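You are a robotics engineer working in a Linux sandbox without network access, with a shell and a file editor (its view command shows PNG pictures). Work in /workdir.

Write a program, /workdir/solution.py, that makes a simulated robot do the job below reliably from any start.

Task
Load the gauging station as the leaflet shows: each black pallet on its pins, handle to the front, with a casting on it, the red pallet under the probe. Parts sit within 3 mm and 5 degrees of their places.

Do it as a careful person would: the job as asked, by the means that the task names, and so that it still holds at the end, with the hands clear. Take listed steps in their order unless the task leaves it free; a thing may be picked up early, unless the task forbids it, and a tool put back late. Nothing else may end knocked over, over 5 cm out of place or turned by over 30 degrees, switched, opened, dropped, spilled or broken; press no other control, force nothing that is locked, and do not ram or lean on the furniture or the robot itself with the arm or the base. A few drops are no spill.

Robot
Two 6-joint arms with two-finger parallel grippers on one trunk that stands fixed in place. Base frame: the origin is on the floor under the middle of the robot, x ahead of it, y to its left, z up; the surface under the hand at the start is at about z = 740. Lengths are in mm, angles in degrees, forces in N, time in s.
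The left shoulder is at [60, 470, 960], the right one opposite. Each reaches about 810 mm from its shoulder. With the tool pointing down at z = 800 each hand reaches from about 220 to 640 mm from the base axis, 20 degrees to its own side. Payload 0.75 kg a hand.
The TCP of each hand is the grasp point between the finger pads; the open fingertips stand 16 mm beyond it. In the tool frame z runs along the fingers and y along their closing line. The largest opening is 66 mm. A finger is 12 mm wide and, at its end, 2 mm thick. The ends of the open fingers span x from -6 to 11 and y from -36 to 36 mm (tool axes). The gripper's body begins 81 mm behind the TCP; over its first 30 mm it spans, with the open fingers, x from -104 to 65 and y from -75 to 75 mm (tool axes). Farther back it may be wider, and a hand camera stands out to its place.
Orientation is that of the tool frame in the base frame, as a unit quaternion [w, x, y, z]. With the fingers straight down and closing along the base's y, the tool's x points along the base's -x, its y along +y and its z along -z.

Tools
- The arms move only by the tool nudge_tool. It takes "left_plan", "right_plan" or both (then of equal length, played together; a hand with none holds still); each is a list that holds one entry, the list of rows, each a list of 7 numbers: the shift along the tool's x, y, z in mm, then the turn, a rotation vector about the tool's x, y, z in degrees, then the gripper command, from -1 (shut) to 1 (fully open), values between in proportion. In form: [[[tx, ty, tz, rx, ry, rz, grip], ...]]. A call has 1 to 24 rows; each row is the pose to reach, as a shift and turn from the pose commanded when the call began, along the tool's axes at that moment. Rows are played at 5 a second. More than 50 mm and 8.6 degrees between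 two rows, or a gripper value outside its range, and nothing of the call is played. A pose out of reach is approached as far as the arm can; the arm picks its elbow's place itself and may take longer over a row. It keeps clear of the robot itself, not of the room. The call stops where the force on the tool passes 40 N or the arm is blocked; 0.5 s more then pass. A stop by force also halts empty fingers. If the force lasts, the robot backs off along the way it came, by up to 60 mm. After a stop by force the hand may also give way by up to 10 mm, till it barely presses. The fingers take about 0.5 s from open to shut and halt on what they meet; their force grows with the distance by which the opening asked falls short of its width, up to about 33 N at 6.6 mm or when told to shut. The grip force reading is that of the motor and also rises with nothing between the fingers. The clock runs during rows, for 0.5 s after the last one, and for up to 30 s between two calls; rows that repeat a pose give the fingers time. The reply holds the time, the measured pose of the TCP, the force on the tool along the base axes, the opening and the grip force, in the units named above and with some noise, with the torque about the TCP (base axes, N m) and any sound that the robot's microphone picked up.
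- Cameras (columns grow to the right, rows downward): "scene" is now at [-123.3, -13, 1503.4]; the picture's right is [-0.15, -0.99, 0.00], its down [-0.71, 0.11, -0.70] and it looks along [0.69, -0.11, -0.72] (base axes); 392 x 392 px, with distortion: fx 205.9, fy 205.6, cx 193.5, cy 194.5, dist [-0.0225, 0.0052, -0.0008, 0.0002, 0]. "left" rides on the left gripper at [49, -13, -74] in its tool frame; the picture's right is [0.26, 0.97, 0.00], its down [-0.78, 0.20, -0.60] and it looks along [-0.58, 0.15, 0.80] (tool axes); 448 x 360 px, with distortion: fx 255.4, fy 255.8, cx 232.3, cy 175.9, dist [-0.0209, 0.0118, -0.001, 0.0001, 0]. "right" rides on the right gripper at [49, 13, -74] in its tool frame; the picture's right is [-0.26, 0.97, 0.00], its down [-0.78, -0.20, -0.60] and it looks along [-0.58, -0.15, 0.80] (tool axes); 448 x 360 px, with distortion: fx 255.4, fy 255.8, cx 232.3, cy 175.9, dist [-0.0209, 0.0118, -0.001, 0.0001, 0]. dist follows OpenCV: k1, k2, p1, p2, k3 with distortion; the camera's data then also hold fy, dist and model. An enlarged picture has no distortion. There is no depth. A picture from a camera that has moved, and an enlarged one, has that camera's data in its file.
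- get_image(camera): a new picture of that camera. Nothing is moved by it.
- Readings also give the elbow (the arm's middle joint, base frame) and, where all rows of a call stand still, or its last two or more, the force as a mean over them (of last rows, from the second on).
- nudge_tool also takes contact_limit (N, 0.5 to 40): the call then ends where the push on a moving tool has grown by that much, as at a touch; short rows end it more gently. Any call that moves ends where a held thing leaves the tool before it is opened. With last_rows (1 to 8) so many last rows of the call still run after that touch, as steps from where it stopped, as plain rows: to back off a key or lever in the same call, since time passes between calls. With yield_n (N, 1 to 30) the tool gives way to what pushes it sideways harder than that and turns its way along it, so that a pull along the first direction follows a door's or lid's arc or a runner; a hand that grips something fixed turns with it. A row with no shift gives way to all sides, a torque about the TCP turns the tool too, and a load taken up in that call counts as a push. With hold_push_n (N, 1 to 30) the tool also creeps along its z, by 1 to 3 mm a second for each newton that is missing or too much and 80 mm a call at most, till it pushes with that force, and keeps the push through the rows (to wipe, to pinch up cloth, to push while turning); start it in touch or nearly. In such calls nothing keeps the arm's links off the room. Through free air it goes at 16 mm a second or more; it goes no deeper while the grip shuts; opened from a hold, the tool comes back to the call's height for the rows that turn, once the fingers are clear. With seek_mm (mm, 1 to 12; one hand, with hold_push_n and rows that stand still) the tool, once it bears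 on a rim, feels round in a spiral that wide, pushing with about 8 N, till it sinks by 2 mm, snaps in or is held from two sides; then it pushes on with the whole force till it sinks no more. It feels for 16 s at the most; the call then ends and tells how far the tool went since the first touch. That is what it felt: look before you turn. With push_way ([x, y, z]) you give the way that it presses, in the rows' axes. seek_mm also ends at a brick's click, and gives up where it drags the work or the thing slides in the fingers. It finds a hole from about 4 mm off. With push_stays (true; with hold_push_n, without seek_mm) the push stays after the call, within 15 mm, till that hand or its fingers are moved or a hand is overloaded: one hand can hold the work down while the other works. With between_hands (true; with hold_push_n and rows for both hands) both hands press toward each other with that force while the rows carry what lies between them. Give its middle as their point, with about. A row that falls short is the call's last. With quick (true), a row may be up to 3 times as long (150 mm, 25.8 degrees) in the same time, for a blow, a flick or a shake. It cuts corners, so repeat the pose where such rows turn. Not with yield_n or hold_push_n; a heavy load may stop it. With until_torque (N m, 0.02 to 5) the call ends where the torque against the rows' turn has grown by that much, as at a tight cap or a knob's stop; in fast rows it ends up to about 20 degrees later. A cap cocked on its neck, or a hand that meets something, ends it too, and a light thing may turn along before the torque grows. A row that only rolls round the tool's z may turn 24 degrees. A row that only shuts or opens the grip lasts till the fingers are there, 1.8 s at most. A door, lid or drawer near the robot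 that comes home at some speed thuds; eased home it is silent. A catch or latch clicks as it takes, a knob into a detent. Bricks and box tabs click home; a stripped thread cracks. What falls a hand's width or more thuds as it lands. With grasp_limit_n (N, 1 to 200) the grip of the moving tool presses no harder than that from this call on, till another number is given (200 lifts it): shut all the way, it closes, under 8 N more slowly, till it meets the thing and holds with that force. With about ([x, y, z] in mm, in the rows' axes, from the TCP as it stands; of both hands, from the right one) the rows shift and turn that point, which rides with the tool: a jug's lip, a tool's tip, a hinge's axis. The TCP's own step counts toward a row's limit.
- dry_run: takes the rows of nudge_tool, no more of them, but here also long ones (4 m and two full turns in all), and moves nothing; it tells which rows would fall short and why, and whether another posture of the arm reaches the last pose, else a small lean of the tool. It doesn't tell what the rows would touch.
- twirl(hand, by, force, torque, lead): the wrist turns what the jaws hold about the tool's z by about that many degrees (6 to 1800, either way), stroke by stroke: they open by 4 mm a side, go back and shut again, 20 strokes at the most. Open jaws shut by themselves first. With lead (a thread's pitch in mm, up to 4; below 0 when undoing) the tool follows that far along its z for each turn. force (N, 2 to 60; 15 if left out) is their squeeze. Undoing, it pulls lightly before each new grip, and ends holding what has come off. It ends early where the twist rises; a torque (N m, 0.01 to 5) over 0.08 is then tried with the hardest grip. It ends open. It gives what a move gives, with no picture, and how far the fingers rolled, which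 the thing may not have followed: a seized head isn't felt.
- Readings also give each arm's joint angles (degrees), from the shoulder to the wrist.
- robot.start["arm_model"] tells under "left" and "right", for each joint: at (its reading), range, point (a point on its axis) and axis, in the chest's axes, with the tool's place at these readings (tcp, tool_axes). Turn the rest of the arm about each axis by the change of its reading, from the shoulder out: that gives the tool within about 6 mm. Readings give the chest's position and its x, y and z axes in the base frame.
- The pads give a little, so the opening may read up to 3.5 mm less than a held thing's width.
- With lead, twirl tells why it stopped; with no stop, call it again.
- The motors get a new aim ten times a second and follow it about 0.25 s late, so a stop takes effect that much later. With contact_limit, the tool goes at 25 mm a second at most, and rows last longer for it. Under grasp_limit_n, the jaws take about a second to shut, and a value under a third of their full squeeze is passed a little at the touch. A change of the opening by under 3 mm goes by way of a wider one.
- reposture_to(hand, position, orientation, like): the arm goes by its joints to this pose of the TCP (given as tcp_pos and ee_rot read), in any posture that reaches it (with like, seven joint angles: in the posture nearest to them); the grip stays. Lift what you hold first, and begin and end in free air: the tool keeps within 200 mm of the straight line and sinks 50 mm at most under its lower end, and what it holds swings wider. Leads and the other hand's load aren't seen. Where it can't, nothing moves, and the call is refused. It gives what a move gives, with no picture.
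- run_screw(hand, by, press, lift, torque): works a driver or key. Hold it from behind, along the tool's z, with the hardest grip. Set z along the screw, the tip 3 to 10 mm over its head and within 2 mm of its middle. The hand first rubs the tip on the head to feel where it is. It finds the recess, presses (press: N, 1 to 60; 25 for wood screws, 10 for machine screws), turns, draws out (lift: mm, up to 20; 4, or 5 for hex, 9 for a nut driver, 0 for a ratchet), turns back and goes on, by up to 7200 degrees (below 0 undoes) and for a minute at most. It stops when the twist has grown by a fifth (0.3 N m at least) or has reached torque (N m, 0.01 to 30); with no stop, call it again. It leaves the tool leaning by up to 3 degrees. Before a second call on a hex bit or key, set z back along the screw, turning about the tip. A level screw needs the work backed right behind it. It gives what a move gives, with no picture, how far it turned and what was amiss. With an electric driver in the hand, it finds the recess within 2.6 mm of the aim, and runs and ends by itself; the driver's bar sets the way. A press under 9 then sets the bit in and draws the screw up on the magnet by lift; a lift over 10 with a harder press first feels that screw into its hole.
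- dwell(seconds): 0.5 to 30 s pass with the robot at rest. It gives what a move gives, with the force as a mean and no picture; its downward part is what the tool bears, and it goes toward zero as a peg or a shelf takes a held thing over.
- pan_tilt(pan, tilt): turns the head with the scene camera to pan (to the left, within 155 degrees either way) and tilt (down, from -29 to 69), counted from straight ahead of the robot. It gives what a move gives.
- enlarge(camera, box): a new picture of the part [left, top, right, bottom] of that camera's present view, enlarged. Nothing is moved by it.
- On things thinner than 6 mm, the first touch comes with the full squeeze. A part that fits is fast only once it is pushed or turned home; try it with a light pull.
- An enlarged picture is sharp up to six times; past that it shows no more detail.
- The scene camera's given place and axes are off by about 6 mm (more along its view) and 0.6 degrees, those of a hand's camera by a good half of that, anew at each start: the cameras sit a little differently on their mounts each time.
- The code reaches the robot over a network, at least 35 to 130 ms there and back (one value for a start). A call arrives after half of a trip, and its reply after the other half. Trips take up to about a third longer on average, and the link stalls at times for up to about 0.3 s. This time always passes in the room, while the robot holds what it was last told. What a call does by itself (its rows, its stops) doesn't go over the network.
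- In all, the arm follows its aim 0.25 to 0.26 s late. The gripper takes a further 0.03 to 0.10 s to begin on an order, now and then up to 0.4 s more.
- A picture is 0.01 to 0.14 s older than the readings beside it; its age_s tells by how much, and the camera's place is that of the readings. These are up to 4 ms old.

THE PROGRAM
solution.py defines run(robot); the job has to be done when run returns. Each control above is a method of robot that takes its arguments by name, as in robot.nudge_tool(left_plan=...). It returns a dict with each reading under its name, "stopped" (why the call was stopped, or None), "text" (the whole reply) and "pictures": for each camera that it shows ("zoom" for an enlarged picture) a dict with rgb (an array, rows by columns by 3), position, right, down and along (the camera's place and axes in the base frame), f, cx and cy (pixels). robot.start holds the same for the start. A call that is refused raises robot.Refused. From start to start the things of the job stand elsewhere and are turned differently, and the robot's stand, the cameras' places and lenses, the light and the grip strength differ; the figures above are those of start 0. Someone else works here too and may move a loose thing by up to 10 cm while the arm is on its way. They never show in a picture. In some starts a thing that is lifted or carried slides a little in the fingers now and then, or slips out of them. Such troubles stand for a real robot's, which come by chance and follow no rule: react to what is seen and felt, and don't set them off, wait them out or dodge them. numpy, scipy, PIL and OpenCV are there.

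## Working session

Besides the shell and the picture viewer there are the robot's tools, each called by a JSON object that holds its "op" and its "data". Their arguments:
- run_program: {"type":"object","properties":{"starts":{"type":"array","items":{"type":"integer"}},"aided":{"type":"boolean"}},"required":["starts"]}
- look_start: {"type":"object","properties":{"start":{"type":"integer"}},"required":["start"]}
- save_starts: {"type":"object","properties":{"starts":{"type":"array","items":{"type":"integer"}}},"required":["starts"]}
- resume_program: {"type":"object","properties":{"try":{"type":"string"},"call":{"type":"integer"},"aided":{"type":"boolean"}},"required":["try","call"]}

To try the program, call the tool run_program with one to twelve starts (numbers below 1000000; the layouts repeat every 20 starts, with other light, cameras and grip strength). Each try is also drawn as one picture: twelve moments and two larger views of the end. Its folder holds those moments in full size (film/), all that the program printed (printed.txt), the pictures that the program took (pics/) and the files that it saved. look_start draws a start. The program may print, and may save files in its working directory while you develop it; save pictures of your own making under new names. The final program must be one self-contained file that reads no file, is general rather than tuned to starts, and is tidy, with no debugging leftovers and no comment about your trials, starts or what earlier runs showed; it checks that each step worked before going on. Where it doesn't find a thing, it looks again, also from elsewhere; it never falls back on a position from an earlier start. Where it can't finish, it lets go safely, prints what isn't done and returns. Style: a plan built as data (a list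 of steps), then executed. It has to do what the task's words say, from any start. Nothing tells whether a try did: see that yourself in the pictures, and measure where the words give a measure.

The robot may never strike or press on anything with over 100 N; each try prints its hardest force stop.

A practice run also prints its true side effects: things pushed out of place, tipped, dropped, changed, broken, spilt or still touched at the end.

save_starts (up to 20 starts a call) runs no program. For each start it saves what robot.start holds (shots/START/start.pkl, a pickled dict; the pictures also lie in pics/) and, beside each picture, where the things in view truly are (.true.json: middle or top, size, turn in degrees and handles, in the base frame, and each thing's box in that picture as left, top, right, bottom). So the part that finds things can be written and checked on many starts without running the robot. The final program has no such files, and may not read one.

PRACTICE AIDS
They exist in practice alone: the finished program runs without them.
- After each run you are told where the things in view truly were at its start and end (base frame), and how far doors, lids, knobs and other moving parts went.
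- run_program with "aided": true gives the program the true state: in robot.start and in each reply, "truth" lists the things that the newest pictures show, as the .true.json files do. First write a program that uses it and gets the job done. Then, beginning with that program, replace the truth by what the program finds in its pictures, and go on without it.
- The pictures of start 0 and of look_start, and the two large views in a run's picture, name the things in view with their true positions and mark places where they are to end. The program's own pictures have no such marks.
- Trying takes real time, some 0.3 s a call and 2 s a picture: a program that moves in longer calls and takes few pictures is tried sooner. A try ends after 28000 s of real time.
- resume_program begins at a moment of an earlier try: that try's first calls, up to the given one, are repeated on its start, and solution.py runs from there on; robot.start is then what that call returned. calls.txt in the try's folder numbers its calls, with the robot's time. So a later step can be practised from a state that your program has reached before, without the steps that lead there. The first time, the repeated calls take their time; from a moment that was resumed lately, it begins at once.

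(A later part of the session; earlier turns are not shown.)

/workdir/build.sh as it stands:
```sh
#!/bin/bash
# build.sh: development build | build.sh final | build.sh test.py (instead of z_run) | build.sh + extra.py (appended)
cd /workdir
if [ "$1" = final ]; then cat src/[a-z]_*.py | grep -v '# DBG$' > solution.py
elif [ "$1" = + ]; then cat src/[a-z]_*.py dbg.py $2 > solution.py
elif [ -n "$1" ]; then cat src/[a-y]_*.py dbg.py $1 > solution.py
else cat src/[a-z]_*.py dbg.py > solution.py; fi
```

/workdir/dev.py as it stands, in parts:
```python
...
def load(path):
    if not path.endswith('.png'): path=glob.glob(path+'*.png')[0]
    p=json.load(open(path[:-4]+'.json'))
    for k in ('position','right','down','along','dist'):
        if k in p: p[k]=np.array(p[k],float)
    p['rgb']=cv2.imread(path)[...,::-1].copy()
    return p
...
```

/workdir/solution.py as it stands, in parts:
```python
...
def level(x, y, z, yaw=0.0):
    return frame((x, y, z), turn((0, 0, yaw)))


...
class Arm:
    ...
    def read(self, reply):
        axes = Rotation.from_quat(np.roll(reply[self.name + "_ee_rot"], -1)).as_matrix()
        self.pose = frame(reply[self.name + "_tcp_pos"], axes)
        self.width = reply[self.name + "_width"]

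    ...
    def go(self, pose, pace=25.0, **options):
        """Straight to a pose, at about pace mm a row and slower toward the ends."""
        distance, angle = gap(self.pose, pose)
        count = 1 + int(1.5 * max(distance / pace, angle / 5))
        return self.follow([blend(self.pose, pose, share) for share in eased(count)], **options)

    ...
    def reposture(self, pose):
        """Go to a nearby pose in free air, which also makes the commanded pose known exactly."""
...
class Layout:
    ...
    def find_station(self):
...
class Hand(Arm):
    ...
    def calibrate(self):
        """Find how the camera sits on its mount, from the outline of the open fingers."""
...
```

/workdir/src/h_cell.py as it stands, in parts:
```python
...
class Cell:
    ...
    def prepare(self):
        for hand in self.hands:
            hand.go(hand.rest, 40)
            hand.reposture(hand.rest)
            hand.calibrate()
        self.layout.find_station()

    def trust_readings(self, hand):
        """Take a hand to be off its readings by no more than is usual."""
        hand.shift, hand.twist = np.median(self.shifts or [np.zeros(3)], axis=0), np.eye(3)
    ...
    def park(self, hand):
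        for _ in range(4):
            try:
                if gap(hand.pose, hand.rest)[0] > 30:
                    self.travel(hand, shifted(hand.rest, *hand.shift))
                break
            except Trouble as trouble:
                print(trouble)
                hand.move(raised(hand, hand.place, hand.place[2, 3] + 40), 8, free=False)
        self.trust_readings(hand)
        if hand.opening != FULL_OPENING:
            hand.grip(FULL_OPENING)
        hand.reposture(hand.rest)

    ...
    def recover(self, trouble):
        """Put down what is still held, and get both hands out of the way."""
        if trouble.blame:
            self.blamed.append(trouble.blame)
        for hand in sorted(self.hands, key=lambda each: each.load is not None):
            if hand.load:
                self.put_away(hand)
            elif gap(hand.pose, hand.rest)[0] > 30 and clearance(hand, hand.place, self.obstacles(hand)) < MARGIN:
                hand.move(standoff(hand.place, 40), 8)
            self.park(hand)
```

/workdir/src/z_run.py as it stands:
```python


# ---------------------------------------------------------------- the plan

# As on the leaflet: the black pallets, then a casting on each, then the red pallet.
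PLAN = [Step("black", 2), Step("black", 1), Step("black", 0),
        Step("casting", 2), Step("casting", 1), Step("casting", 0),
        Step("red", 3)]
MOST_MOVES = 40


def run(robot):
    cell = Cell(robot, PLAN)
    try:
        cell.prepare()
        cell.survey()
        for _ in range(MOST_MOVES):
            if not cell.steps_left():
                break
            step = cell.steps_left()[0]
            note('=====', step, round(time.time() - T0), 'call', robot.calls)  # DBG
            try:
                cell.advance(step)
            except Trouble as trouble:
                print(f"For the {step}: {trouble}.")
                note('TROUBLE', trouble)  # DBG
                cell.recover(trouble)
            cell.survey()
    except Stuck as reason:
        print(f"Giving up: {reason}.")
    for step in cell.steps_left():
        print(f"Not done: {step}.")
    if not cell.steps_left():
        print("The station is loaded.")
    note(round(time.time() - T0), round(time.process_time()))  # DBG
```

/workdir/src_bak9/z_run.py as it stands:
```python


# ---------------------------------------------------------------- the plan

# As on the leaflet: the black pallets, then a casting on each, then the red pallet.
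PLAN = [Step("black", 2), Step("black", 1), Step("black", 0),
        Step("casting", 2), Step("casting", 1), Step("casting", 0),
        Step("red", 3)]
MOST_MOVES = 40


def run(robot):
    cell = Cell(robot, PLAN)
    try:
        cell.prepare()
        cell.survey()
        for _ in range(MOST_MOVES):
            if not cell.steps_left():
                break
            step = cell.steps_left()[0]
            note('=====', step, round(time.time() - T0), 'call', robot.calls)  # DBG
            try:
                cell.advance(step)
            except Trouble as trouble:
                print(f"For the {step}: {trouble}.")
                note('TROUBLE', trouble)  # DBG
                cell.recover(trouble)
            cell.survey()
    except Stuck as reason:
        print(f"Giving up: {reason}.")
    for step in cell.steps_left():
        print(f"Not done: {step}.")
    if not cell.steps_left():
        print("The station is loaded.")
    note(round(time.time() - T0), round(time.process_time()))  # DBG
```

```bash
cd /workdir && grep -h calibrate runs/04[6-9]*/dbg.txt runs/050*/dbg.txt | awk '{printf "%.2f ", $3}'; python3 - <<'EOF'
p='src/h_cell.py'; s=open(p).read()
old=s[s.index("        for hand in self.hands:\n            hand.go(hand.rest, 40)"):s.index("        self.layout.find_station()")]
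new='''        for hand in self.hands:
            hand.go(hand.rest, 40)
            for yaw in (25, -25):  # another background for the fingers
                if hand.calibrate():
                    break
                hand.go(hand.rest @ level(0, 0, 0, yaw))
            hand.reposture(hand.rest)
'''
s=s.replace(old,new)
open(p,'w').write(s)
p='src/z_run.py'; s=open(p).read()
s=s.replace("except Trouble as trouble:","except (Trouble, robot.Refused) as trouble:")
open(p,'w').write(s)
p='src/h_cell.py'; s=open(p).read()
s=s.replace("""        if trouble.blame:
            self.blamed.append(trouble.blame)""","""        if isinstance(trouble, Trouble) and trouble.blame:
            self.blamed.append(trouble.blame)""")
open(p,'w').write(s)
EOF
./build.sh; python3 -c "import ast;ast.parse(open('solution.py').read())"
```

```text
1.00 1.00 1.00 1.00 0.98 1.00 0.95 1.00 1.00 1.00 1.00 1.00 1.00 1.00 0.95 1.00 0.98 1.00 1.00 1.00 0.95 1.00 1.00 1.00 0.98 0.97 0.98 0.97 1.00 1.00 0.95 0.98 0.97 1.00 0.98 1.00 1.00 1.00 0.95 1.00 1.00 1.00 0.98 0.62 1.00 1.00 1.00 1.00 
```

{"op": "run_program", "data": {"starts": [301,303,304,305,307,308,309,311,314,315,316,318]}}

```text
start 301: the program ran to its end; ended at 802 s after 357 calls; force stops 0; side effects: none; picture: runs/051_start301/film.png
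truly, at the start (base frame, mm): small pallet middle [253.0, 131.0, 757.0], turned -163.0 degrees; small casting middle [268.0, -90.0, 754.0], turned -71.0 degrees; small pallet middle [423.0, 218.0, 757.0], turned 152.0 degrees; small casting middle [268.0, -185.0, 754.0], turned -54.0 degrees; small pallet middle [246.0, -444.0, 757.0], turned 1.0 degrees; small casting middle [276.0, -280.0, 754.0], turned -37.0 degrees; small master pallet middle [442.0, -527.0, 759.0], turned 63.0 degrees; casting tray middle [268.0, -185.0, 747.0], turned -88.0 degrees; leaflet middle [681.0, 62.0, 873.0], turned -81.0 degrees
truly, at the end (base frame, mm): small pallet middle [436.0, -65.0, 819.0], turned -90.0 degrees; small casting middle [461.0, 35.0, 834.0], turned -90.0 degrees; small pallet middle [436.0, 35.0, 819.0], turned -90.0 degrees; small casting middle [460.0, -65.0, 834.0], turned -90.0 degrees; small pallet middle [436.0, -165.0, 819.0], turned -90.0 degrees; small casting middle [460.0, -165.0, 834.0], turned -30.0 degrees; small master pallet middle [460.0, -334.0, 779.0], turned 0.0 degrees
The right arm was stopped: stopped in row 11 (right hand): the held thing left the tool; the commanded pose is now the measured one
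For the red pallet under the probe: the red pallet has slipped out of the fingers.
The station is loaded.

start 303: the program ran to its end; ended at 744 s after 329 calls; force stops 0; side effects: none; picture: runs/051_start303/film.png
truly, at the start (base frame, mm): small pallet middle [250.0, 403.0, 757.0], turned -175.0 degrees; small casting middle [294.0, 145.0, 754.0], turned -81.0 degrees; small pallet middle [412.0, 429.0, 757.0], turned 179.0 degrees; small casting middle [277.0, 52.0, 754.0], turned -64.0 degrees; small pallet middle [255.0, -198.0, 757.0], turned 10.0 degrees; small casting middle [256.0, -52.0, 754.0], turned -89.0 degrees; small master pallet middle [410.0, -321.0, 759.0], turned -67.0 degrees; casting tray middle [277.0, 52.0, 747.0], turned -98.0 degrees
truly, at the end (base frame, mm): small pallet middle [436.0, 135.0, 819.0], turned -90.0 degrees; small casting middle [460.0, 235.0, 834.0], turned -90.0 degrees; small pallet middle [436.0, 235.0, 819.0], turned -90.0 degrees; small casting middle [460.0, 135.0, 834.0], turned -90.0 degrees; small pallet middle [436.0, 35.0, 819.0], turned -90.0 degrees; small casting middle [460.0, 35.0, 834.0], turned -90.0 degrees; small master pallet middle [460.0, -134.0, 779.0], turned 1.0 degrees
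For the black pallet in the middle nest: the left hand doesn't see the black pallet.
The station is loaded.

start 304: the program ran to its end; ended at 881 s after 356 calls; force stops 0; side effects: none; picture: runs/051_start304/film.png
truly, at the start (base frame, mm): small pallet middle [273.0, 176.0, 757.0], turned 177.0 degrees; small casting middle [255.0, -106.0, 754.0], turned -66.0 degrees; small pallet middle [402.0, 198.0, 757.0], turned 175.0 degrees; small casting middle [263.0, -201.0, 754.0], turned -49.0 degrees; small pallet middle [321.0, -493.0, 757.0], turned -6.0 degrees; small casting middle [279.0, -295.0, 754.0], turned -32.0 degrees; small master pallet middle [521.0, -512.0, 759.0], turned -127.0 degrees; casting tray middle [263.0, -201.0, 747.0], turned -83.0 degrees
truly, at the end (base frame, mm): small pallet middle [436.0, 35.0, 819.0], turned -90.0 degrees; small casting middle [460.0, 34.0, 834.0], turned -30.0 degrees; small pallet middle [436.0, -65.0, 819.0], turned -90.0 degrees; small casting middle [460.0, -65.0, 834.0], turned 149.0 degrees; small pallet middle [436.0, -165.0, 819.0], turned -90.0 degrees; small casting middle [461.0, -165.0, 834.0], turned -30.0 degrees; small master pallet middle [460.0, -334.0, 779.0], turned 0.0 degrees
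For the black pallet in the middle nest: the left hand doesn't see the black pallet.
The station is loaded.

start 305: the program ran to its end; ended at 730 s after 306 calls; force stops 0; side effects: none; picture: runs/051_start305/film.png
truly, at the start (base frame, mm): small pallet middle [283.0, 367.0, 757.0], turned -178.0 degrees; small casting middle [284.0, 151.0, 754.0], turned -77.0 degrees; small pallet middle [493.0, 352.0, 757.0], turned 175.0 degrees; small casting middle [289.0, 52.0, 754.0], turned 7.0 degrees; small pallet middle [320.0, -332.0, 757.0], turned 19.0 degrees; small casting middle [262.0, -55.0, 754.0], turned -117.0 degrees; small master pallet middle [497.0, -340.0, 759.0], turned -92.0 degrees; casting tray middle [273.0, 57.0, 747.0], turned -94.0 degrees; leaflet middle [696.0, 154.0, 873.0], turned -84.0 degrees
truly, at the end (base frame, mm): small pallet middle [436.0, 185.0, 819.0], turned -90.0 degrees; small casting middle [460.0, 185.0, 834.0], turned -90.0 degrees; small pallet middle [436.0, 85.0, 819.0], turned -90.0 degrees; small casting middle [460.0, 85.0, 834.0], turned 30.0 degrees; small pallet middle [436.0, -15.0, 819.0], turned -90.0 degrees; small casting middle [460.0, -15.0, 834.0], turned 150.0 degrees; small master pallet middle [460.0, -184.0, 779.0], turned 0.0 degrees
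The station is loaded.

start 307: the program ran to its end; ended at 717 s after 320 calls; force stops 0; side effects: none; picture: runs/051_start307/film.png
truly, at the start (base frame, mm): small pallet middle [249.0, 173.0, 757.0], turned -171.0 degrees; small casting middle [275.0, -26.0, 754.0], turned -68.0 degrees; small pallet middle [439.0, 296.0, 757.0], turned 159.0 degrees; small casting middle [279.0, -121.0, 754.0], turned -51.0 degrees; small pallet middle [281.0, -370.0, 757.0], turned -2.0 degrees; small casting middle [292.0, -215.0, 754.0], turned -34.0 degrees; small master pallet middle [450.0, -431.0, 759.0], turned -113.0 degrees; casting tray middle [279.0, -121.0, 747.0], turned -85.0 degrees
truly, at the end (base frame, mm): small pallet middle [436.0, -15.0, 819.0], turned -90.0 degrees; small casting middle [460.0, 85.0, 834.0], turned -90.0 degrees; small pallet middle [436.0, 85.0, 819.0], turned -90.0 degrees; small casting middle [461.0, -15.0, 834.0], turned -30.0 degrees; small pallet middle [436.0, -115.0, 819.0], turned -90.0 degrees; small casting middle [460.0, -115.0, 834.0], turned -30.0 degrees; small master pallet middle [460.0, -284.0, 779.0], turned 1.0 degrees
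The station is loaded.

start 308: the program ran to its end; ended at 1016 s after 469 calls; force stops 0; side effects: none; picture: runs/051_start308/film.png
truly, at the start (base frame, mm): small pallet middle [367.0, 331.0, 757.0], turned -175.0 degrees; small casting middle [364.0, -33.0, 754.0], turned -62.0 degrees; small pallet middle [596.0, 321.0, 757.0], turned -3.0 degrees; small casting middle [378.0, -127.0, 754.0], turned -45.0 degrees; small pallet middle [368.0, -405.0, 757.0], turned -13.0 degrees; small casting middle [401.0, -220.0, 754.0], turned -28.0 degrees; small master pallet middle [507.0, -445.0, 759.0], turned 18.0 degrees; casting tray middle [378.0, -127.0, 747.0], turned -79.0 degrees
truly, at the end (base frame, mm): small pallet middle [536.0, 35.0, 819.0], turned -90.0 degrees; small casting middle [560.0, 135.0, 834.0], turned -30.0 degrees; small pallet middle [536.0, 135.0, 819.0], turned -90.0 degrees; small casting middle [560.0, 35.0, 834.0], turned 29.0 degrees; small pallet middle [536.0, -65.0, 819.0], turned -90.0 degrees; small casting middle [560.0, -65.0, 834.0], turned -30.0 degrees; small master pallet middle [560.0, -234.0, 779.0], turned 0.0 degrees
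For the black pallet in the middle nest: the black pallet doesn't go in.
For the casting in the left nest: the casting has turned in the fingers.
The station is loaded.

start 309: the program ran to its end; ended at 667 s after 297 calls; force stops 0; side effects: none; picture: runs/051_start309/film.png
truly, at the start (base frame, mm): small pallet middle [259.0, 307.0, 757.0], turned 178.0 degrees; small casting middle [274.0, 12.0, 754.0], turned -69.0 degrees; small pallet middle [473.0, 335.0, 757.0], turned 180.0 degrees; small casting middle [294.0, -73.0, 754.0], turned -9.0 degrees; small pallet middle [294.0, -344.0, 757.0], turned 29.0 degrees; small casting middle [287.0, -177.0, 754.0], turned -35.0 degrees; small master pallet middle [521.0, -386.0, 759.0], turned -96.0 degrees; casting tray middle [276.0, -83.0, 747.0], turned -86.0 degrees
truly, at the end (base frame, mm): small pallet middle [436.0, 35.0, 819.0], turned -90.0 degrees; small casting middle [460.0, 135.0, 834.0], turned -90.0 degrees; small pallet middle [436.0, 135.0, 819.0], turned -90.0 degrees; small casting middle [461.0, 35.0, 834.0], turned 30.0 degrees; small pallet middle [436.0, -65.0, 819.0], turned -90.0 degrees; small casting middle [459.0, -66.0, 834.0], turned 30.0 degrees; small master pallet middle [460.0, -234.0, 779.0], turned 0.0 degrees
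The station is loaded.

start 311: the program ran to its end; ended at 856 s after 365 calls; force stops 0; side effects: none; picture: runs/051_start311/film.png
truly, at the start (base frame, mm): small pallet middle [251.0, 345.0, 757.0], turned 174.0 degrees; small casting middle [272.0, 145.0, 754.0], turned -69.0 degrees; small pallet middle [444.0, 413.0, 757.0], turned 86.0 degrees; small casting middle [292.0, 47.0, 754.0], turned 27.0 degrees; small pallet middle [299.0, -212.0, 757.0], turned 28.0 degrees; small casting middle [283.0, -45.0, 754.0], turned -35.0 degrees; small master pallet middle [471.0, -317.0, 759.0], turned 152.0 degrees; casting tray middle [273.0, 50.0, 747.0], turned -86.0 degrees; leaflet middle [693.0, 208.0, 873.0], turned -73.0 degrees
truly, at the end (base frame, mm): small pallet middle [436.0, 135.0, 819.0], turned -90.0 degrees; small casting middle [460.0, 235.0, 834.0], turned -90.0 degrees; small pallet middle [436.0, 235.0, 819.0], turned -90.0 degrees; small casting middle [461.0, 135.0, 834.0], turned 29.0 degrees; small pallet middle [436.0, 35.0, 819.0], turned -90.0 degrees; small casting middle [460.0, 35.0, 834.0], turned -30.0 degrees; small master pallet middle [460.0, -134.0, 779.0], turned 0.0 degrees
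The right arm was stopped: stopped in row 10 (right hand): the held thing left the tool; the commanded pose is now the measured one
For the black pallet in the right nest: the black pallet has slipped out of the fingers.
The left arm was stopped: stopped in row 14 (left hand): the held thing left the tool; the commanded pose is now the measured one
For the black pallet in the left nest: the black pallet has slipped out of the fingers.
The station is loaded.

start 314: the program ran to its end; ended at 991 s after 411 calls; force stops 0; side effects: none; picture: runs/051_start314/film.png
truly, at the start (base frame, mm): small pallet middle [371.0, 272.0, 757.0], turned -174.0 degrees; small casting middle [395.0, -30.0, 754.0], turned -74.0 degrees; small pallet middle [562.0, 264.0, 757.0], turned 160.0 degrees; small casting middle [389.0, -125.0, 754.0], turned -57.0 degrees; small pallet middle [368.0, -417.0, 757.0], turned 4.0 degrees; small casting middle [394.0, -229.0, 754.0], turned 56.0 degrees; small master pallet middle [540.0, -451.0, 759.0], turned -122.0 degrees; casting tray middle [389.0, -125.0, 747.0], turned -91.0 degrees
truly, at the end (base frame, mm): small pallet middle [536.0, 85.0, 819.0], turned -89.0 degrees; small casting middle [560.0, 85.0, 834.0], turned -30.0 degrees; small pallet middle [536.0, -15.0, 819.0], turned -90.0 degrees; small casting middle [560.0, -15.0, 834.0], turned 29.0 degrees; small pallet middle [536.0, -115.0, 819.0], turned -90.0 degrees; small casting middle [561.0, -115.0, 834.0], turned 90.0 degrees; small master pallet middle [560.0, -284.0, 779.0], turned 1.0 degrees
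For the casting in the middle nest: the left hand doesn't see the casting.
The right arm was stopped: stopped in row 10 (right hand): the held thing left the tool; the commanded pose is now the measured one
For the casting in the middle nest: the casting has slipped out of the fingers.
The station is loaded.

start 315: the program ran to its end; ended at 962 s after 428 calls; force stops 0; side effects: none; picture: runs/051_start315/film.png
truly, at the start (base frame, mm): small pallet middle [368.0, 434.0, 757.0], turned -176.0 degrees; small casting middle [365.0, 220.0, 754.0], turned -75.0 degrees; small pallet middle [510.0, 415.0, 757.0], turned 154.0 degrees; small casting middle [358.0, 125.0, 754.0], turned -58.0 degrees; small pallet middle [373.0, -244.0, 757.0], turned -10.0 degrees; small casting middle [358.0, 30.0, 754.0], turned -41.0 degrees; small master pallet middle [570.0, -311.0, 759.0], turned 149.0 degrees; casting tray middle [358.0, 125.0, 747.0], turned -92.0 degrees
truly, at the end (base frame, mm): small pallet middle [536.0, 235.0, 819.0], turned -90.0 degrees; small casting middle [560.0, 235.0, 834.0], turned -90.0 degrees; small pallet middle [536.0, 135.0, 819.0], turned -90.0 degrees; small casting middle [560.0, 135.0, 834.0], turned -90.0 degrees; small pallet middle [536.0, 35.0, 819.0], turned -90.0 degrees; small casting middle [560.0, 35.0, 834.0], turned -30.0 degrees; small master pallet middle [560.0, -134.0, 779.0], turned 0.0 degrees
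The left arm was stopped: stopped in row 20 (left hand): the held thing left the tool; the commanded pose is now the measured one
For the black pallet in the middle nest: the black pallet has slipped out of the fingers.
For the casting in the right nest: the casting has turned in the fingers.
The station is loaded.

start 316: the program ran to its end; ended at 714 s after 301 calls; force stops 0; side effects: none; picture: runs/051_start316/film.png
truly, at the start (base frame, mm): small pallet middle [246.0, 151.0, 757.0], turned -176.0 degrees; small casting middle [291.0, -28.0, 754.0], turned -79.0 degrees; small pallet middle [468.0, 291.0, 757.0], turned 17.0 degrees; small casting middle [277.0, -122.0, 754.0], turned -62.0 degrees; small pallet middle [346.0, -456.0, 757.0], turned -14.0 degrees; small casting middle [271.0, -216.0, 754.0], turned -45.0 degrees; small master pallet middle [542.0, -478.0, 759.0], turned 166.0 degrees; casting tray middle [277.0, -122.0, 747.0], turned -96.0 degrees
truly, at the end (base frame, mm): small pallet middle [436.0, -15.0, 819.0], turned -90.0 degrees; small casting middle [460.0, 85.0, 834.0], turned -30.0 degrees; small pallet middle [436.0, 85.0, 819.0], turned -90.0 degrees; small casting middle [461.0, -15.0, 834.0], turned 30.0 degrees; small pallet middle [436.0, -115.0, 819.0], turned -90.0 degrees; small casting middle [461.0, -115.0, 834.0], turned -31.0 degrees; small master pallet middle [460.0, -284.0, 779.0], turned 0.0 degrees
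The station is loaded.

start 318: the program ran to its end; ended at 744 s after 329 calls; force stops 0; side effects: none; picture: runs/051_start318/film.png
truly, at the start (base frame, mm): small pallet middle [304.0, 273.0, 757.0], turned -177.0 degrees; small casting middle [355.0, 18.0, 754.0], turned -78.0 degrees; small pallet middle [520.0, 259.0, 757.0], turned 174.0 degrees; small casting middle [343.0, -77.0, 754.0], turned -61.0 degrees; small pallet middle [308.0, -385.0, 757.0], turned -2.0 degrees; small casting middle [328.0, -158.0, 754.0], turned 78.0 degrees; small master pallet middle [428.0, -442.0, 759.0], turned -174.0 degrees; casting tray middle [343.0, -77.0, 747.0], turned -95.0 degrees
truly, at the end (base frame, mm): small pallet middle [486.0, 85.0, 819.0], turned -90.0 degrees; small casting middle [511.0, 85.0, 834.0], turned -90.0 degrees; small pallet middle [486.0, -15.0, 819.0], turned -90.0 degrees; small casting middle [509.0, -16.0, 834.0], turned 28.0 degrees; small pallet middle [486.0, -115.0, 819.0], turned -90.0 degrees; small casting middle [510.0, -115.0, 834.0], turned 90.0 degrees; small master pallet middle [510.0, -284.0, 779.0], turned 0.0 degrees
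The station is loaded.
```

```bash
cd /workdir; cp -r src src_bak10; for s in 308 314 315; do echo "#### $s"; grep "LOAD\|^move\|FINAL\|TURNED\|TROUBLE\|RETRY\|LOST\|width\|at grip" runs/051_start$s/dbg.txt | cut -c1-150; done | head -190; grep -h calibrate runs/051*/dbg.txt | awk '{printf "%.2f ", $3}'
```

```text
#### 308
move black right 0.67 raw 0.65 grip z [ 0.29  0.   -0.96] at -73.0 seat from [ 375.2  -391.59  740.      0.      0.     77.05]
   at grip [-0.25  0.15  1.57 -0.13 -0.1  -0.02]
   width 62.1
   LOAD [ 0.35  1.22 42.14 -0.37  0.63 -0.23] shift [  0.9  -11.32  -0.02] twist [0.3  0.95 0.22]
   LOAD [-0.8  -0.11 10.9   0.09  0.06  0.11] shift [  1.02 -11.59   0.41] twist [0.56 0.96 0.29]
   LOAD [ 0.53 -0.1   1.97 -0.13 -0.41 -0.11] shift [  1.34 -11.7   -0.52] twist [0.15 0.65 0.2 ]
   FINAL [ 0.4   0.31  1.02 -0.16  0.07 -0.17]
move black left 0.88 raw 0.88 grip z [-0.   -0.5  -0.87] at -69.0 seat from [371.2  295.87 740.     0.     0.   -85.1 ]
   at grip [ 0.07  0.99  2.75  0.09 -0.23 -0.2 ]
   at grip [ 0.06  1.02  2.71  0.09 -0.2  -0.09]
   at grip [ 0.12  1.06  2.85  0.09 -0.31 -0.06]
   width 58.2
   LOAD [-0.86 -0.3  51.89 -0.25 -1.36 -0.25] shift [  0.82 -12.83  -0.77] twist [0.4  1.75 3.22]
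   LOAD [-0.52  0.16 10.74  0.16  0.13 -0.11] shift [  0.8  -13.15  -0.93] twist [0.34 1.69 3.27]
   LOAD [ 1.46 -1.88  6.04 -0.   -0.41  0.03] shift [  0.57 -13.28  -0.92] twist [0.93 1.73 3.35]
   LOAD [ 1.36 -2.12  6.74 -0.39 -0.63  0.07] shift [  0.36 -13.37  -0.66] twist [0.97 1.76 3.32]
   LOAD [ 0.39 -1.76 11.24 -0.11 -0.34 -0.22] shift [  0.49 -13.2   -1.05] twist [1.01 1.71 3.37]
   LOAD [ 0.16 -0.78 10.92  0.07 -0.12 -0.02] shift [  0.34 -12.76  -1.38] twist [1.11 1.8  3.44]
   LOAD [ 1.67 -2.34  6.38 -0.47 -0.38 -0.05] shift [  0.32 -13.19  -1.02] twist [1.05 1.74 3.44]
   LOAD [ 1.82 -2.41  6.99 -0.71 -0.46 -0.17] shift [  0.25 -12.8   -0.86] twist [1.15 1.8  3.2 ]
   LOAD [ 1.06 -1.   13.38 -0.55 -0.34  0.06] shift [  0.4  -12.94  -0.9 ] twist [0.89 1.66 3.41]
   LOAD [ 0.99 -1.44  5.81 -0.35 -0.43 -0.21] shift [  0.44 -12.87  -0.73] twist [1.1  1.76 3.27]
   LOAD [ 1.39 -1.75  6.18 -0.86 -0.5  -0.1 ] shift [  0.48 -12.85  -0.75] twist [1.   1.76 3.26]
   LOAD [-0.25  0.64  7.69  0.23  0.19 -0.13] shift [  0.3  -12.79  -1.4 ] twist [1.   1.68 3.28]
   LOAD [ 1.37 -1.8   6.45 -0.54 -0.46  0.07] shift [  0.45 -13.06  -0.57] twist [0.98 1.77 3.36]
   LOAD [ 1.35 -1.83  6.66 -0.71 -0.81 -0.01] shift [  0.47 -13.11  -0.51] twist [0.96 1.78 3.35]
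   LOAD [-0.9   0.56 12.    0.03 -0.07 -0.15] shift [  0.22 -12.64  -0.75] twist [1.05 1.87 3.38]
   LOAD [ 0.78 -1.11  5.67 -0.24 -0.24  0.11] shift [  0.37 -12.98  -0.53] twist [1.02 1.88 3.34]
   LOAD [ 2.25 -2.86  7.4  -0.52 -0.54 -0.16] shift [  0.64 -13.16  -0.51] twist [1.08 1.81 3.27]
   LOAD [-0.6   0.7   8.73  0.01  0.08  0.14] shift [  0.75 -13.03  -1.04] twist [1.11 1.67 3.27]
   LOAD [ 1.14 -1.09  5.61 -0.42 -0.43  0.12] shift [  0.43 -12.68  -1.14] twist [1.1 1.6 3.3]
   LOAD [ 1.36 -1.58  6.12 -0.47 -0.46 -0.02] shift [  0.36 -12.77  -0.89] twist [1.13 1.69 3.29]
   LOAD [ 0.58  0.6  11.76  0.   -0.1  -0.03] shift [  0.47 -12.33  -1.02] twist [1.12 1.75 3.45]
   LOAD [ 0.72 -0.87  5.46 -0.17 -0.37 -0.08] shift [  0.37 -12.75  -0.77] twist [1.28 1.62 3.28]
   LOAD [ 0.68 -0.81  5.87 -0.44 -0.45  0.13] shift [  0.36 -12.81  -0.82] twist [1.34 1.68 3.37]
   LOAD [-0.47  1.73 10.73  0.06  0.17  0.14] shift [  0.33 -12.83  -0.52] twist [1.17 1.8  3.43]
   LOAD [ 1.28  0.57 11.33  0.16 -0.16 -0.05] shift [  0.34 -12.82  -1.09] twist [1.33 1.74 3.33]
   LOAD [ 1.41 -1.85  6.66 -0.1  -0.38  0.05] shift [  0.34 -13.02  -0.47] twist [1.75 1.71 3.47]
   LOAD [ 1.84 -2.64  7.74 -0.53 -0.6  -0.03] shift [  0.37 -12.9   -0.44] twist [1.81 1.83 3.38]
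   LOAD [ 0.12 -0.44  8.3   0.02  0.05  0.16] shift [  0.55 -12.91  -0.49] twist [1.78 1.68 3.45]
   LOAD [ 0.96 -1.1   5.71 -0.62 -0.46  0.06] shift [  0.65 -12.71  -0.72] twist [1.73 1.78 3.35]
   LOAD [ 1.92 -2.49  7.61 -0.55 -0.89 -0.04] shift [  0.4  -13.02  -0.43] twist [1.9  1.82 3.47]
   LOAD [ 1.38  0.46 11.78 -0.07 -0.53  0.04] shift [  0.44 -12.71  -1.04] twist [1.94 1.71 3.42]
   LOAD [ 1.67 -1.91  6.57 -0.62 -0.45  0.23] shift [  0.73 -12.93  -0.55] twist [1.98 1.84 3.43]
   LOAD [ 1.96 -2.23  6.93 -0.44 -0.6   0.19] shift [  0.75 -12.99  -0.63] twist [2.07 1.77 3.37]
   LOAD [ 0.98  0.08 14.83 -0.31 -0.15  0.06] shift [  0.63 -13.09  -0.47] twist [1.99 1.83 3.34]
TROUBLE the black pallet doesn't go in
move black left 0.49 raw 1.0 grip z [-0.   -0.5  -0.87] at -69.0 [371.9  104.34] from [561.83  24.91 852.14  -0.14   0.15  -0.07]
move black left 0.94 raw 0.88 grip z [ 0.   -0.5  -0.87] at -69.0 seat from [374.44 100.28 740.     0.     0.   -20.12]
   at grip [ 0.41  0.53  2.   -0.14  0.03 -0.2 ]
   width 57.6
   LOAD [-1.14  1.62 40.53  0.11  0.05 -0.02] shift [  0.22 -11.26  -2.76] twist [0.28 1.46 3.41]
   LOAD [ 2.24 -0.94 14.16 -0.04 -0.21  0.11] shift [  0.75 -11.38  -2.55] twist [0.38 1.58 3.35]
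   LOAD [ 0.71 -1.19 11.8  -0.21 -0.21 -0.15] shift [  0.74 -11.44  -2.84] twist [0.24 1.48 3.37]
   LOAD [ 0.19 -0.33  4.79  0.17 -0.12  0.19] shift [  0.43 -11.21  -2.81] twist [0.68 1.58 3.46]
   LOAD [ 1.34 -1.7   5.5  -0.62 -0.55  0.04] shift [  0.56 -11.25  -2.69] twist [0.57 1.55 3.45]
   LOAD [ 0.42 -0.35 11.94 -0.12 -0.09 -0.16] shift [  0.41 -11.03  -2.74] twist [0.49 1.44 3.4 ]
   LOAD [ 0.31 -0.63  0.22  0.18 -0.16 -0.23] shift [  0.48 -11.5   -2.52] twist [0.77 1.43 3.57]
   FINAL [ 0.17 -0.54  0.21  0.16 -0.4  -0.23]
move black left 0.96 raw 0.92 grip z [ 0.   -0.34 -0.94] at -69.0 seat from [599.34 333.09 740.     0.     0.    86.86]
   at grip [ 0.19 -1.71  1.72 -0.27 -0.05 -0.2 ]
   width 58.0
   LOAD [ 0.98 -1.12 41.14  0.04 -0.05 -0.21] shift [  0.95 -10.37  -1.18] twist [0.42 1.33 3.94]
   LOAD [-0.04 -1.47 10.14 -0.14  0.12 -0.16] shift [  1.42 -10.77  -1.09] twist [0.32 1.24 3.87]
   LOAD [-0.28 -0.54  0.78 -0.16 -0.17 -0.1 ] shift [  1.01 -10.51  -1.4 ] twist [0.39 1.33 3.78]
   FINAL [-0.44 -0.57  1.07  0.03 -0.06 -0.02]
move casting right 0.74 raw 0.62 grip z [-0.64  0.   -0.77] at 8.0 seat from [ 403.02 -230.1   744.      0.      0.      1.91]
   at grip [-0.72 -1.9   1.67 -0.41  0.04 -0.09]
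   at grip [ 0.4  -1.29  0.77 -0.04  0.03  0.26]
   width 54.0
   LOAD [ 0.31  0.31 39.96 -0.03 -0.69 -0.33] shift [  2.66 -14.14  -2.37] twist [-0.33  1.55 -0.31]
   LOAD [ 0.41  0.22 17.8   0.14 -0.04  0.34] shift [  2.98 -14.    -1.32] twist [-0.2   1.41 -0.14]
   LOAD [ 0.66  0.26  1.35  0.26 -4.16 -0.41] shift [  2.96 -13.8   -0.13] twist [-0.18  5.74 -0.6 ]
   FINAL [ 0.3   0.02  0.2  -0.13 -0.25 -0.17]
move casting right 0.48 raw 0.51 grip z [ 0.64  0.   -0.77] at -4.0 seat from [ 380.93 -137.58  744.      0.      0.    -15.01]
   at grip [-0.68  1.36 -0.15  0.07  0.23  0.23]
   width 54.3
   LOAD [-2.79 -2.13 32.61  0.5   1.27  0.26] shift [  2.77 -12.74  -0.08] twist [ 0.62  1.02 -0.21]
   LOAD [-0.5  -0.87 23.2  -0.14 -0.28  0.47] shift [  3.18 -12.87   0.11] twist [0.56 1.11 0.34]
   LOAD [ 2.39 -0.81 14.49  0.23  3.8  -0.41] shift [  3.11 -12.2   -0.16] twist [-3.2   3.97 -0.21]
   LOAD [ 0.02 -0.2  12.76 -0.17  2.23 -0.03] shift [  3.64 -12.05   0.83] twist [-5.03  4.98 -0.54]
   LOAD [ 2.62  1.05 20.79 -0.02 -0.4   0.24] shift [  3.67 -12.06   0.99] twist [-5.15  5.02 -0.51]
   LOAD [ 0.07 -0.31 16.47 -0.03  0.07  0.01] shift [  3.86 -11.88   0.61] twist [-5.21  5.24 -0.46]
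   LOAD [ 0.44 -0.13  2.65 -0.11 -0.45 -0.13] shift [  4.04 -11.83   0.35] twist [-4.84  5.13 -0.44]
   FINAL [ 0.5  -0.14 -0.45  0.3   0.09 -0.46]
move casting left 0.78 raw 0.71 grip z [ 0.5   0.   -0.87] at -2.0 seat from [366.67 -43.55 744.     0.     0.   -32.21]
   at grip [ 1.2   1.12  0.37 -0.02 -0.14  0.01]
   width 53.6
   LOAD [-1.   -0.76 43.39 -0.03  0.33 -0.03] shift [ -0.26 -10.62  -0.11] twist [-1.39 -0.09  3.79]
   LOAD [-0.21  1.92 13.9  -0.09  0.37  0.26] shift [ -0.36 -11.13   0.01] twist [-1.53  0.06  3.94]
   LOAD [-0.05  0.44 18.07  0.1   0.07 -0.18] shift [ -0.4  -11.06   0.06] twist [-1.41  0.    3.72]
   LOAD [ 0.69 -1.21  8.93  1.8   6.22  1.03] shift [ -0.25 -11.32   2.15] twist [0.86 6.77 4.98]
   TURNED [-1.9   0.09 -1.55 -1.2  15.71  0.11]
   LOAD [-1.13 -0.3   4.52  0.73 15.24  0.7 ] shift [ -0.25 -11.32   2.15] twist [0.86 6.77 4.98]
   LOAD [ 0.68 -1.66 18.28 -1.38 -0.09  0.11] shift [ -0.25 -11.76   2.52] twist [-0.34  6.6   5.2 ]
   LOAD [ 0.01 -0.95 18.06 -0.16  0.1   0.15] shift [ -0.36 -11.61   2.21] twist [-0.24  6.48  5.33]
   TURNED [-3.63 -0.22 -2.01 -1.1  23.44 -0.03]
   LOAD [ 0.15 -0.88  8.19 -0.64  7.45  0.1 ] shift [ -0.36 -11.61   2.21] twist [-0.24  6.48  5.33]
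   TURNED [-3.98 -0.48 -2.32 -0.67 30.37 -0.3 ]
   LOAD [ 0.46 -0.69  8.39 -1.54  6.15  0.27] shift [ -0.36 -11.61   2.21] twist [-0.24  6.48  5.33]
TROUBLE the casting has turned in the fingers
move casting left 0.5 raw 1.0 grip z [ 0.5   0.   -0.87] at -2.0 [401.88 134.35] from [562.72 121.4  872.5   -2.04   5.87  -0.22]
move casting left 1.02 raw 0.9 grip z [-0.34  0.   -0.94] at 6.0 seat from [391.77 130.59 744.     0.     0.    21.26]
   at grip [-1.16  1.03  0.68  0.18  0.02 -0.19]
   width 53.5
   LOAD [-2.53  0.39 43.46  0.44 -0.05 -0.02] shift [ 4.88 -9.41 -0.02] twist [-0.38  0.68  2.93]
   LOAD [ 1.07 -1.7  16.39 -0.09  0.02  0.06] shift [  3.96 -10.11   0.49] twist [-0.5   0.59  2.78]
   LOAD [ 1.54 -1.47 17.   -0.16 -0.02  0.29] shift [  4.   -10.18   0.71] twist [-0.5   0.52  2.76]
   LOAD [ 0.    1.16 18.45  0.08  0.09 -0.07] shift [  4.3  -10.8    1.05] twist [-0.54  0.42  2.56]
   LOAD [-0.31 -0.61  0.71 -0.25  0.7  -0.1 ] shift [  4.23 -10.92   0.95] twist [-0.45 -0.42  2.48]
   FINAL [-0.2  -0.42 -0.49 -0.05 -0.01 -0.26]
move red right 0.76 raw 0.7 grip z [ 0.29  0.   -0.96] at -73.0 seat from [ 501.73 -432.8   740.      0.      0.    107.82]
   at grip [ 0.32 -0.65  1.86  0.28 -0.05 -0.57]
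   width 62.7
   LOAD [-103.92    1.3    31.33    0.06   -0.22    0.09] shift [  3.39 -12.58  -1.22] twist [ 0.78 -0.12  0.55]
   LOAD [-55.68   0.72  13.99   0.33  -0.01  -0.12] shift [  3.6  -12.46  -1.31] twist [0.69 0.13 0.46]
   LOAD [ 0.69  0.91 10.48 -0.    0.13  0.21] shift [  2.65 -12.21  -1.13] twist [0.55 0.06 0.59]
   LOAD [-0.52 -1.18  0.28 -0.66 -0.18 -0.58] shift [  2.86 -11.99  -0.5 ] twist [ 0.74 -0.76  0.13]
   FINAL [-0.48 -0.83 -0.88  0.02  0.21 -0.32]
#### 314
move black right 0.94 raw 1.0 grip z [ 0.  0. -1.] at -69.0 seat from [ 365.21 -402.09  740.      0.      0.     94.06]
   at grip [ 0.13  0.29  0.76  0.09 -0.02  0.23]
   width 57.7
   LOAD [-0.81 -0.41 38.76 -0.5   0.26  0.27] shift [-0.45 -9.79 -7.91] twist [-2.12 -0.56 -0.26]
   LOAD [ 0.07 -0.09  9.1   0.01  0.2   0.02] shift [-0.42 -9.64 -7.26] twist [-2.1  -0.46 -0.2 ]
   LOAD [ 0.55 -0.28  0.55 -0.04 -0.08  0.06] shift [-0.58 -9.66 -7.44] twist [-2.14 -0.4  -0.32]
   FINAL [ 0.37 -0.09  0.44 -0.02  0.13  0.02]
move black left 0.37 raw 0.96 grip z [ 0.    0.17 -0.98] at -69.0 [547.94 235.79] from [ 552.13  232.02  740.     -0.     -0.   -110.39]
   at grip [ 0.36 -0.18  1.18  0.07 -0.13 -0.16]
   width 57.6
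move black left 0.73 raw 0.84 grip z [-0.   -0.64 -0.77] at -69.0 seat from [547.94 235.79 740.     0.     0.     0.  ]
   at grip [ 1.56  0.32  2.33  0.04 -0.5   0.04]
   width 57.7
   LOAD [-0.24  3.81 25.41  1.13  0.9   0.28] shift [ 6.95 -3.06  8.37] twist [-2.7   2.92  0.56]
   LOAD [0.79 0.65 7.92 0.24 0.02 0.03] shift [ 7.78 -3.26  8.65] twist [-2.71  2.87  0.65]
   LOAD [ 0.31 -0.13  0.91  0.33 -0.33 -0.17] shift [ 8.07 -3.34  8.64] twist [-2.47  2.85  0.85]
   FINAL [ 0.36 -0.63  0.75  0.25 -0.25 -0.06]
move black left 0.93 raw 0.92 grip z [-0.   -0.34 -0.94] at -69.0 seat from [371.89 238.91 740.     0.     0.   -83.84]
   at grip [-0.43 -0.8   1.73 -0.17 -0.06 -0.42]
   width 57.7
   LOAD [ 2.88 -0.04 49.9  -0.24 -1.14  0.04] shift [ 2.09 -5.07 -2.54] twist [-0.03  4.23  0.75]
   LOAD [ 0.44  1.42 10.87  0.14  0.08  0.44] shift [ 2.54 -5.11 -2.03] twist [-0.07  4.37  1.11]
   LOAD [ 0.6  -0.44  1.02  0.17 -0.12  0.2 ] shift [ 3.33 -5.09 -1.82] twist [0.14 4.28 1.43]
   FINAL [ 0.29 -0.27  1.03  0.12 -0.32  0.19]
move casting right 1.01 raw 0.79 grip z [-0.34  0.   -0.94] at 6.0 seat from [ 392.97 -238.17  744.      0.      0.     25.95]
   at grip [-0.16  0.73  0.98  0.17 -0.06 -0.1 ]
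   width 52.8
   LOAD [-0.31 -1.07 41.64  0.1  -0.51  0.3 ] shift [-2.79 -9.43  1.1 ] twist [-3.46 -0.5   0.41]
   LOAD [ 0.59 -0.69 17.54 -0.21 -0.17  0.2 ] shift [-2.9  -8.9   1.26] twist [-3.29 -0.26  0.39]
   LOAD [-0.13 -0.14  1.6  -0.03  0.07  0.23] shift [-2.65 -8.8   1.1 ] twist [-3.29 -0.38  0.68]
   FINAL [ 0.01  0.1   0.18 -0.03  0.01 -0.  ]
move casting right 0.77 raw 0.85 grip z [ 0.5   0.   -0.87] at -2.0 seat from [ 388.19 -134.13  744.      0.      0.    -27.09]
   at grip [0.51 0.36 1.05 0.23 0.13 0.04]
   width 53.8
   LOAD [-0.16 -1.01 49.49 -0.11 -0.05 -0.07] shift [ -4.41 -10.28  -4.42] twist [ 0.67 -2.15 -2.06]
   LOAD [-0.42  0.56  7.12  0.14 -2.05  0.3 ] shift [ -4.75 -10.16  -4.59] twist [ 2.75 -3.45 -1.77]
   LOAD [-2.18 -1.52 13.56 -0.28  0.18 -0.34] shift [ -4.   -11.58  -4.74] twist [ 2.65 -3.64 -2.09]
   LOAD [ 1.44 -1.41 28.16 -0.54 -0.97 -0.42] shift [ -4.97 -11.68  -5.5 ] twist [ 2.73 -3.63 -2.38]
   LOAD [-0.18  0.4  17.96 -0.03 -1.32  0.55] shift [ -5.11 -12.2   -3.61] twist [ 4.07 -4.27 -2.23]
   LOAD [ 3.03 -1.78 25.05 -1.2  -2.33  0.42] shift [-1.44 -9.4   9.53] twist [ 5.31 -6.03 -1.7 ]
   TURNED [ 3.08  2.1   5.54  4.52 -8.1   1.84]
   LOAD [ 0.2   1.27 20.93 -3.32 -8.93 -4.06] shift [-1.44 -9.4   9.53] twist [ 5.31 -6.03 -1.7 ]
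   LOAD [-33.91  12.83  10.5    0.12  -0.02  -0.72] shift [ 0.47 -8.09  9.14] twist [ 5.3  -5.79 -2.25]
   LOAD [-34.9   11.48  10.09  -1.56   2.37   0.05] shift [ 0.76 -7.39  9.82] twist [ 2.4  -5.85 -2.03]
   LOAD [-27.72  10.72  13.29  -0.08  -0.32   0.1 ] shift [ 0.18 -8.52  8.53] twist [ 2.38 -5.72 -2.03]
   LOAD [-26.91  10.22  11.33  -0.58  -4.14  -1.13] shift [-0.9  -9.45  9.72] twist [ 5.67 -8.05 -3.18]
   TURNED [ 2.23  1.55  5.82  4.59 -9.14  1.88]
   LOAD [-38.85  14.95  18.78  -0.5   -1.93  -0.07] shift [-0.9  -9.45  9.72] twist [ 5.67 -8.05 -3.18]
TROUBLE the left hand doesn't see the casting
move casting right 0.44 raw 1.0 grip z [ 0.5   0.   -0.87] at -2.0 [ 369.03 -364.54] from [515.19 -59.37 857.98  -0.19   1.17  59.72]
move casting right 0.81 raw 0.85 grip z [-0.5   0.   -0.87] at 7.0 seat from [ 363.9  -348.97  744.      0.      0.    -22.45]
   at grip [-0.18  0.33  0.57 -0.05  0.03 -0.04]
   width 54.0
STOP call 268 clock: 655.4 | left_tcp_pos: [329.8, 480.1, 1096.9] | left_ee_rot: [-0.005, -0.002, 1.0, -0.001] | left_force: [-0.7, -0.3, -0.9] | left
LOST at [ 365.83 -348.86  782.46    0.22   -0.33  -82.51] width 0.1
TROUBLE the casting has slipped out of the fingers
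move casting right 0.82 raw 0.85 grip z [-0.5   0.   -0.87] at 7.0 seat from [ 365.7  -347.36  744.      0.      0.    -23.52]
   at grip [ 0.34  0.12  0.74 -0.09 -0.08  0.02]
   width 53.9
   LOAD [ 0.52  1.86 38.36 -0.6   0.3   0.35] shift [-3.2  -8.86 -4.78] twist [-1.67  0.2   0.12]
   LOAD [ 1.83 -0.32 15.84 -0.1  -0.33  0.39] shift [-3.37 -8.78 -4.83] twist [-1.69  0.08  0.37]
   LOAD [-0.4  -0.45 18.58 -0.16  0.1  -0.  ] shift [-3.36 -8.77 -4.55] twist [-1.58  0.26  0.33]
   LOAD [ 0.39  0.06  2.6  -0.03 -5.56 -0.09] shift [-3.21 -8.53 -3.71] twist [-6.6   3.08  0.28]
   FINAL [ 0.34  0.26 -0.15 -0.02  0.56 -0.25]
move casting left 0.69 raw 0.58 grip z [ 0.5   0.   -0.87] at -2.0 seat from [393.84 -39.17 744.     0.     0.    15.77]
   at grip [ 0.29 -0.27  0.43 -0.2   0.04  0.04]
   width 52.1
   LOAD [-0.63 -0.14 40.78  0.19  0.03 -0.42] shift [-3.35  5.31 -3.73] twist [-1.83  3.63  3.29]
   LOAD [-0.04  0.37 16.63  0.15  0.22  0.23] shift [-2.8   5.31 -3.37] twist [-1.77  3.6   3.51]
1.00 1.00 1.00 1.00 1.00 0.98 0.97 1.00 1.00 1.00 0.98 0.98 0.98 0.98 1.00 1.00 0.98 1.00 0.98 1.00 0.98 0.97 1.00 0.98 
```

```bash
cd /workdir && grep -n "" runs/051_start314/dbg.txt | sed -n '/move casting right 0.77/,/TROUBLE/p' | cut -c1-170; grep "=====" runs/051_start314/dbg.txt; cat > i5.py <<'EOF'
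import pickle,sys,numpy as np
np.set_printoptions(precision=1,suppress=True,linewidth=220)
C=pickle.load(open(sys.argv[1]+'/calls.pkl','rb')); a,b=map(int,sys.argv[2:4])
for n,name,k,r in C[a-1:b]:
    for h in ('left','right'):
        if h+'_plan' in k:
            P=np.array(k[h+'_plan'][0]); print(n,h,'t',r['clock'],'rows',len(P),'end',P[-1,:6],'pos',np.array(r[h+'_tcp_pos']),'q',np.delete(r[h+'_joint angles'],2),'w',r[h+'_width'],'F',np.array(r[h+'_force']),r['stopped'] or '')
    if name!='nudge_tool': print(n,name,k.get('camera',''))
EOF
python3 i5.py runs/051_start314 195 250
```

```text
188:move casting right 0.77 raw 0.85 grip z [ 0.5   0.   -0.87] at -2.0 seat from [ 388.19 -134.13  744.      0.      0.    -27.09]
189:45 right sights casting 0.90/131
190:   corr right q [ 61.2  32.2  92.4 -35.1  59.8 107.5] shift [ 2.43 -7.99  2.01] twist [-1.09 -1.5   0.21]
191:46 right sights casting 0.86/129
192:   corr right q [ 59.2  37.4  93.9 -36.4  52.5 110.1] shift [ 1.81 -7.96  1.45] twist [-0.96 -1.56  0.64]
193:   at grip [0.51 0.36 1.05 0.23 0.13 0.04]
194:   width 53.8
195:47 left sights station 0.79/287
196:   corr left q [ -29.    30.9   54.   -29.4   71.2 -146.8] shift [-0.47  0.1   9.32] twist [-3.9   1.65 -1.48]
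197:48 left casting 0.93/128
198:   off [-3.97  4.25 -4.43  0.06 -2.13 -2.4 ]
199:49 left sights station 0.76/476
200:   corr left q [ -29.    30.9   53.8  -29.4   71.2 -146.8] shift [ 0.18 -0.48 10.82] twist [-3.65  1.73 -1.42]
201:50 left casting 0.89/131
202:   off [-0.51 -0.01 -1.4   0.3   0.38 -0.26]
203:   LOAD [-0.16 -1.01 49.49 -0.11 -0.05 -0.07] shift [ -4.41 -10.28  -4.42] twist [ 0.67 -2.15 -2.06]
204:51 left casting 0.87/128
205:   off [ 0.76  0.32 -0.05 -0.15 -2.44  0.33]
206:   LOAD [-0.42  0.56  7.12  0.14 -2.05  0.3 ] shift [ -4.75 -10.16  -4.59] twist [ 2.75 -3.45 -1.77]
207:52 left casting 0.84/125
208:   off [-0.86 -1.44 -0.16 -0.19 -0.01 -0.33]
209:   LOAD [-2.18 -1.52 13.56 -0.28  0.18 -0.34] shift [ -4.   -11.58  -4.74] twist [ 2.65 -3.64 -2.09]
210:53 left casting 0.90/131
211:   off [-0.56  0.8  -0.73  0.05 -0.06 -0.29]
212:   LOAD [ 1.44 -1.41 28.16 -0.54 -0.97 -0.42] shift [ -4.97 -11.68  -5.5 ] twist [ 2.73 -3.63 -2.38]
213:54 left casting 0.88/130
214:   off [-0.03 -0.1   1.95  0.07 -1.48  0.18]
215:   LOAD [-0.18  0.4  17.96 -0.03 -1.32  0.55] shift [ -5.11 -12.2   -3.61] twist [ 4.07 -4.27 -2.23]
216:55 left casting 0.90/140
217:   off [ 5.01 -2.13 13.19 -0.96 -1.93  0.5 ]
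218:   LOAD [ 3.03 -1.78 25.05 -1.2  -2.33  0.42] shift [-1.44 -9.4   9.53] twist [ 5.31 -6.03 -1.7 ]
219:56 left casting 0.82/120
220:   off [ 2.78  0.85 -5.78 -3.   -8.1  -3.85]
221:   TURNED [ 3.08  2.1   5.54  4.52 -8.1   1.84]
222:   LOAD [ 0.2   1.27 20.93 -3.32 -8.93 -4.06] shift [-1.44 -9.4   9.53] twist [ 5.31 -6.03 -1.7 ]
223:57 left casting 0.81/122
224:   off [ 2.07 -0.91 -0.39  0.23  0.11 -0.53]
225:   LOAD [-33.91  12.83  10.5    0.12  -0.02  -0.72] shift [ 0.47 -8.09  9.14] twist [ 5.3  -5.79 -2.25]
226:58 left casting 0.74/109
227:   off [-0.38 -0.55  0.59 -1.45  2.51  0.08]
228:   LOAD [-34.9   11.48  10.09  -1.56   2.37   0.05] shift [ 0.76 -7.39  9.82] twist [ 2.4  -5.85 -2.03]
229:59 left casting 0.86/127
230:   off [-1.31 -0.01 -1.28  0.1   0.08  0.01]
231:   LOAD [-27.72  10.72  13.29  -0.08  -0.32   0.1 ] shift [ 0.18 -8.52  8.53] twist [ 2.38 -5.72 -2.03]
232:60 left casting 0.82/119
233:   off [ 0.5   0.24  1.35 -0.4  -4.03 -1.05]
234:   LOAD [-26.91  10.22  11.33  -0.58  -4.14  -1.13] shift [-0.9  -9.45  9.72] twist [ 5.67 -8.05 -3.18]
235:61 left casting 0.79/118
236:   off [ 1.28 -0.5   0.07 -0.01 -1.03 -0.1 ]
237:   TURNED [ 2.23  1.55  5.82  4.59 -9.14  1.88]
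238:   LOAD [-38.85  14.95  18.78  -0.5   -1.93  -0.07] shift [-0.9  -9.45  9.72] twist [ 5.67 -8.05 -3.18]
239:62 left casting 0.43/65
240:   off [ 6.48  2.77 10.26  2.63 -5.19  5.8 ]
241:TROUBLE the left hand doesn't see the casting
===== black pallet in the right nest 69 call 17
===== black pallet in the middle nest 182 call 55
===== black pallet in the middle nest 221 call 80
===== black pallet in the left nest 302 call 118
===== casting in the right nest 380 call 156
===== casting in the middle nest 471 call 195
===== casting in the middle nest 690 call 258
===== casting in the middle nest 725 call 278
===== casting in the left nest 828 call 319
===== red pallet under the probe 940 call 366
195 enlarge scene
196 right t 462.4 rows 24 end [-101.   215.7  152.9   14.7  -16.8   22.8] pos [ 427.3 -268.1  942.3] q [ 38.9  15.5  95.  -22.7  72.6  69.2] w 66.0 F [-2.5 -2.8  0.5] 
197 right t 467.0 rows 20 end [135.6 129.   29.7 -10.2 -10.3   7.1] pos [ 368.6 -115.3  838.8] q [ 61.1  32.1  92.4 -34.9  59.8 107.4] w 66.0 F [-0.6  0.8 -0.6] 
198 get_image right
199 right t 472.6 rows 11 end [16.3 -1.9 48.7 -0.2  1.7  0.3] pos [ 377.1 -121.2  788. ] q [ 59.2  37.4  93.9 -36.3  52.5 110. ] w 66.0 F [ 0.9  3.2 -0.4] 
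200 get_image rightTraceback (most recent call last):
  File "/workdir/i5.py", line 7, in <module>
    P=np.array(k[h+'_plan'][0]); print(n,h,'t',r['clock'],'rows',len(P),'end',P[-1,:6],'pos',np.array(r[h+'_tcp_pos']),'q',np.delete(r[h+'_joint angles'],2),'w',r[h+'_width'],'F',np.array(r[h+'_force']),r['stopped'] or '')
                                               ~^^^^^^^^^
KeyError: 'clock'
```

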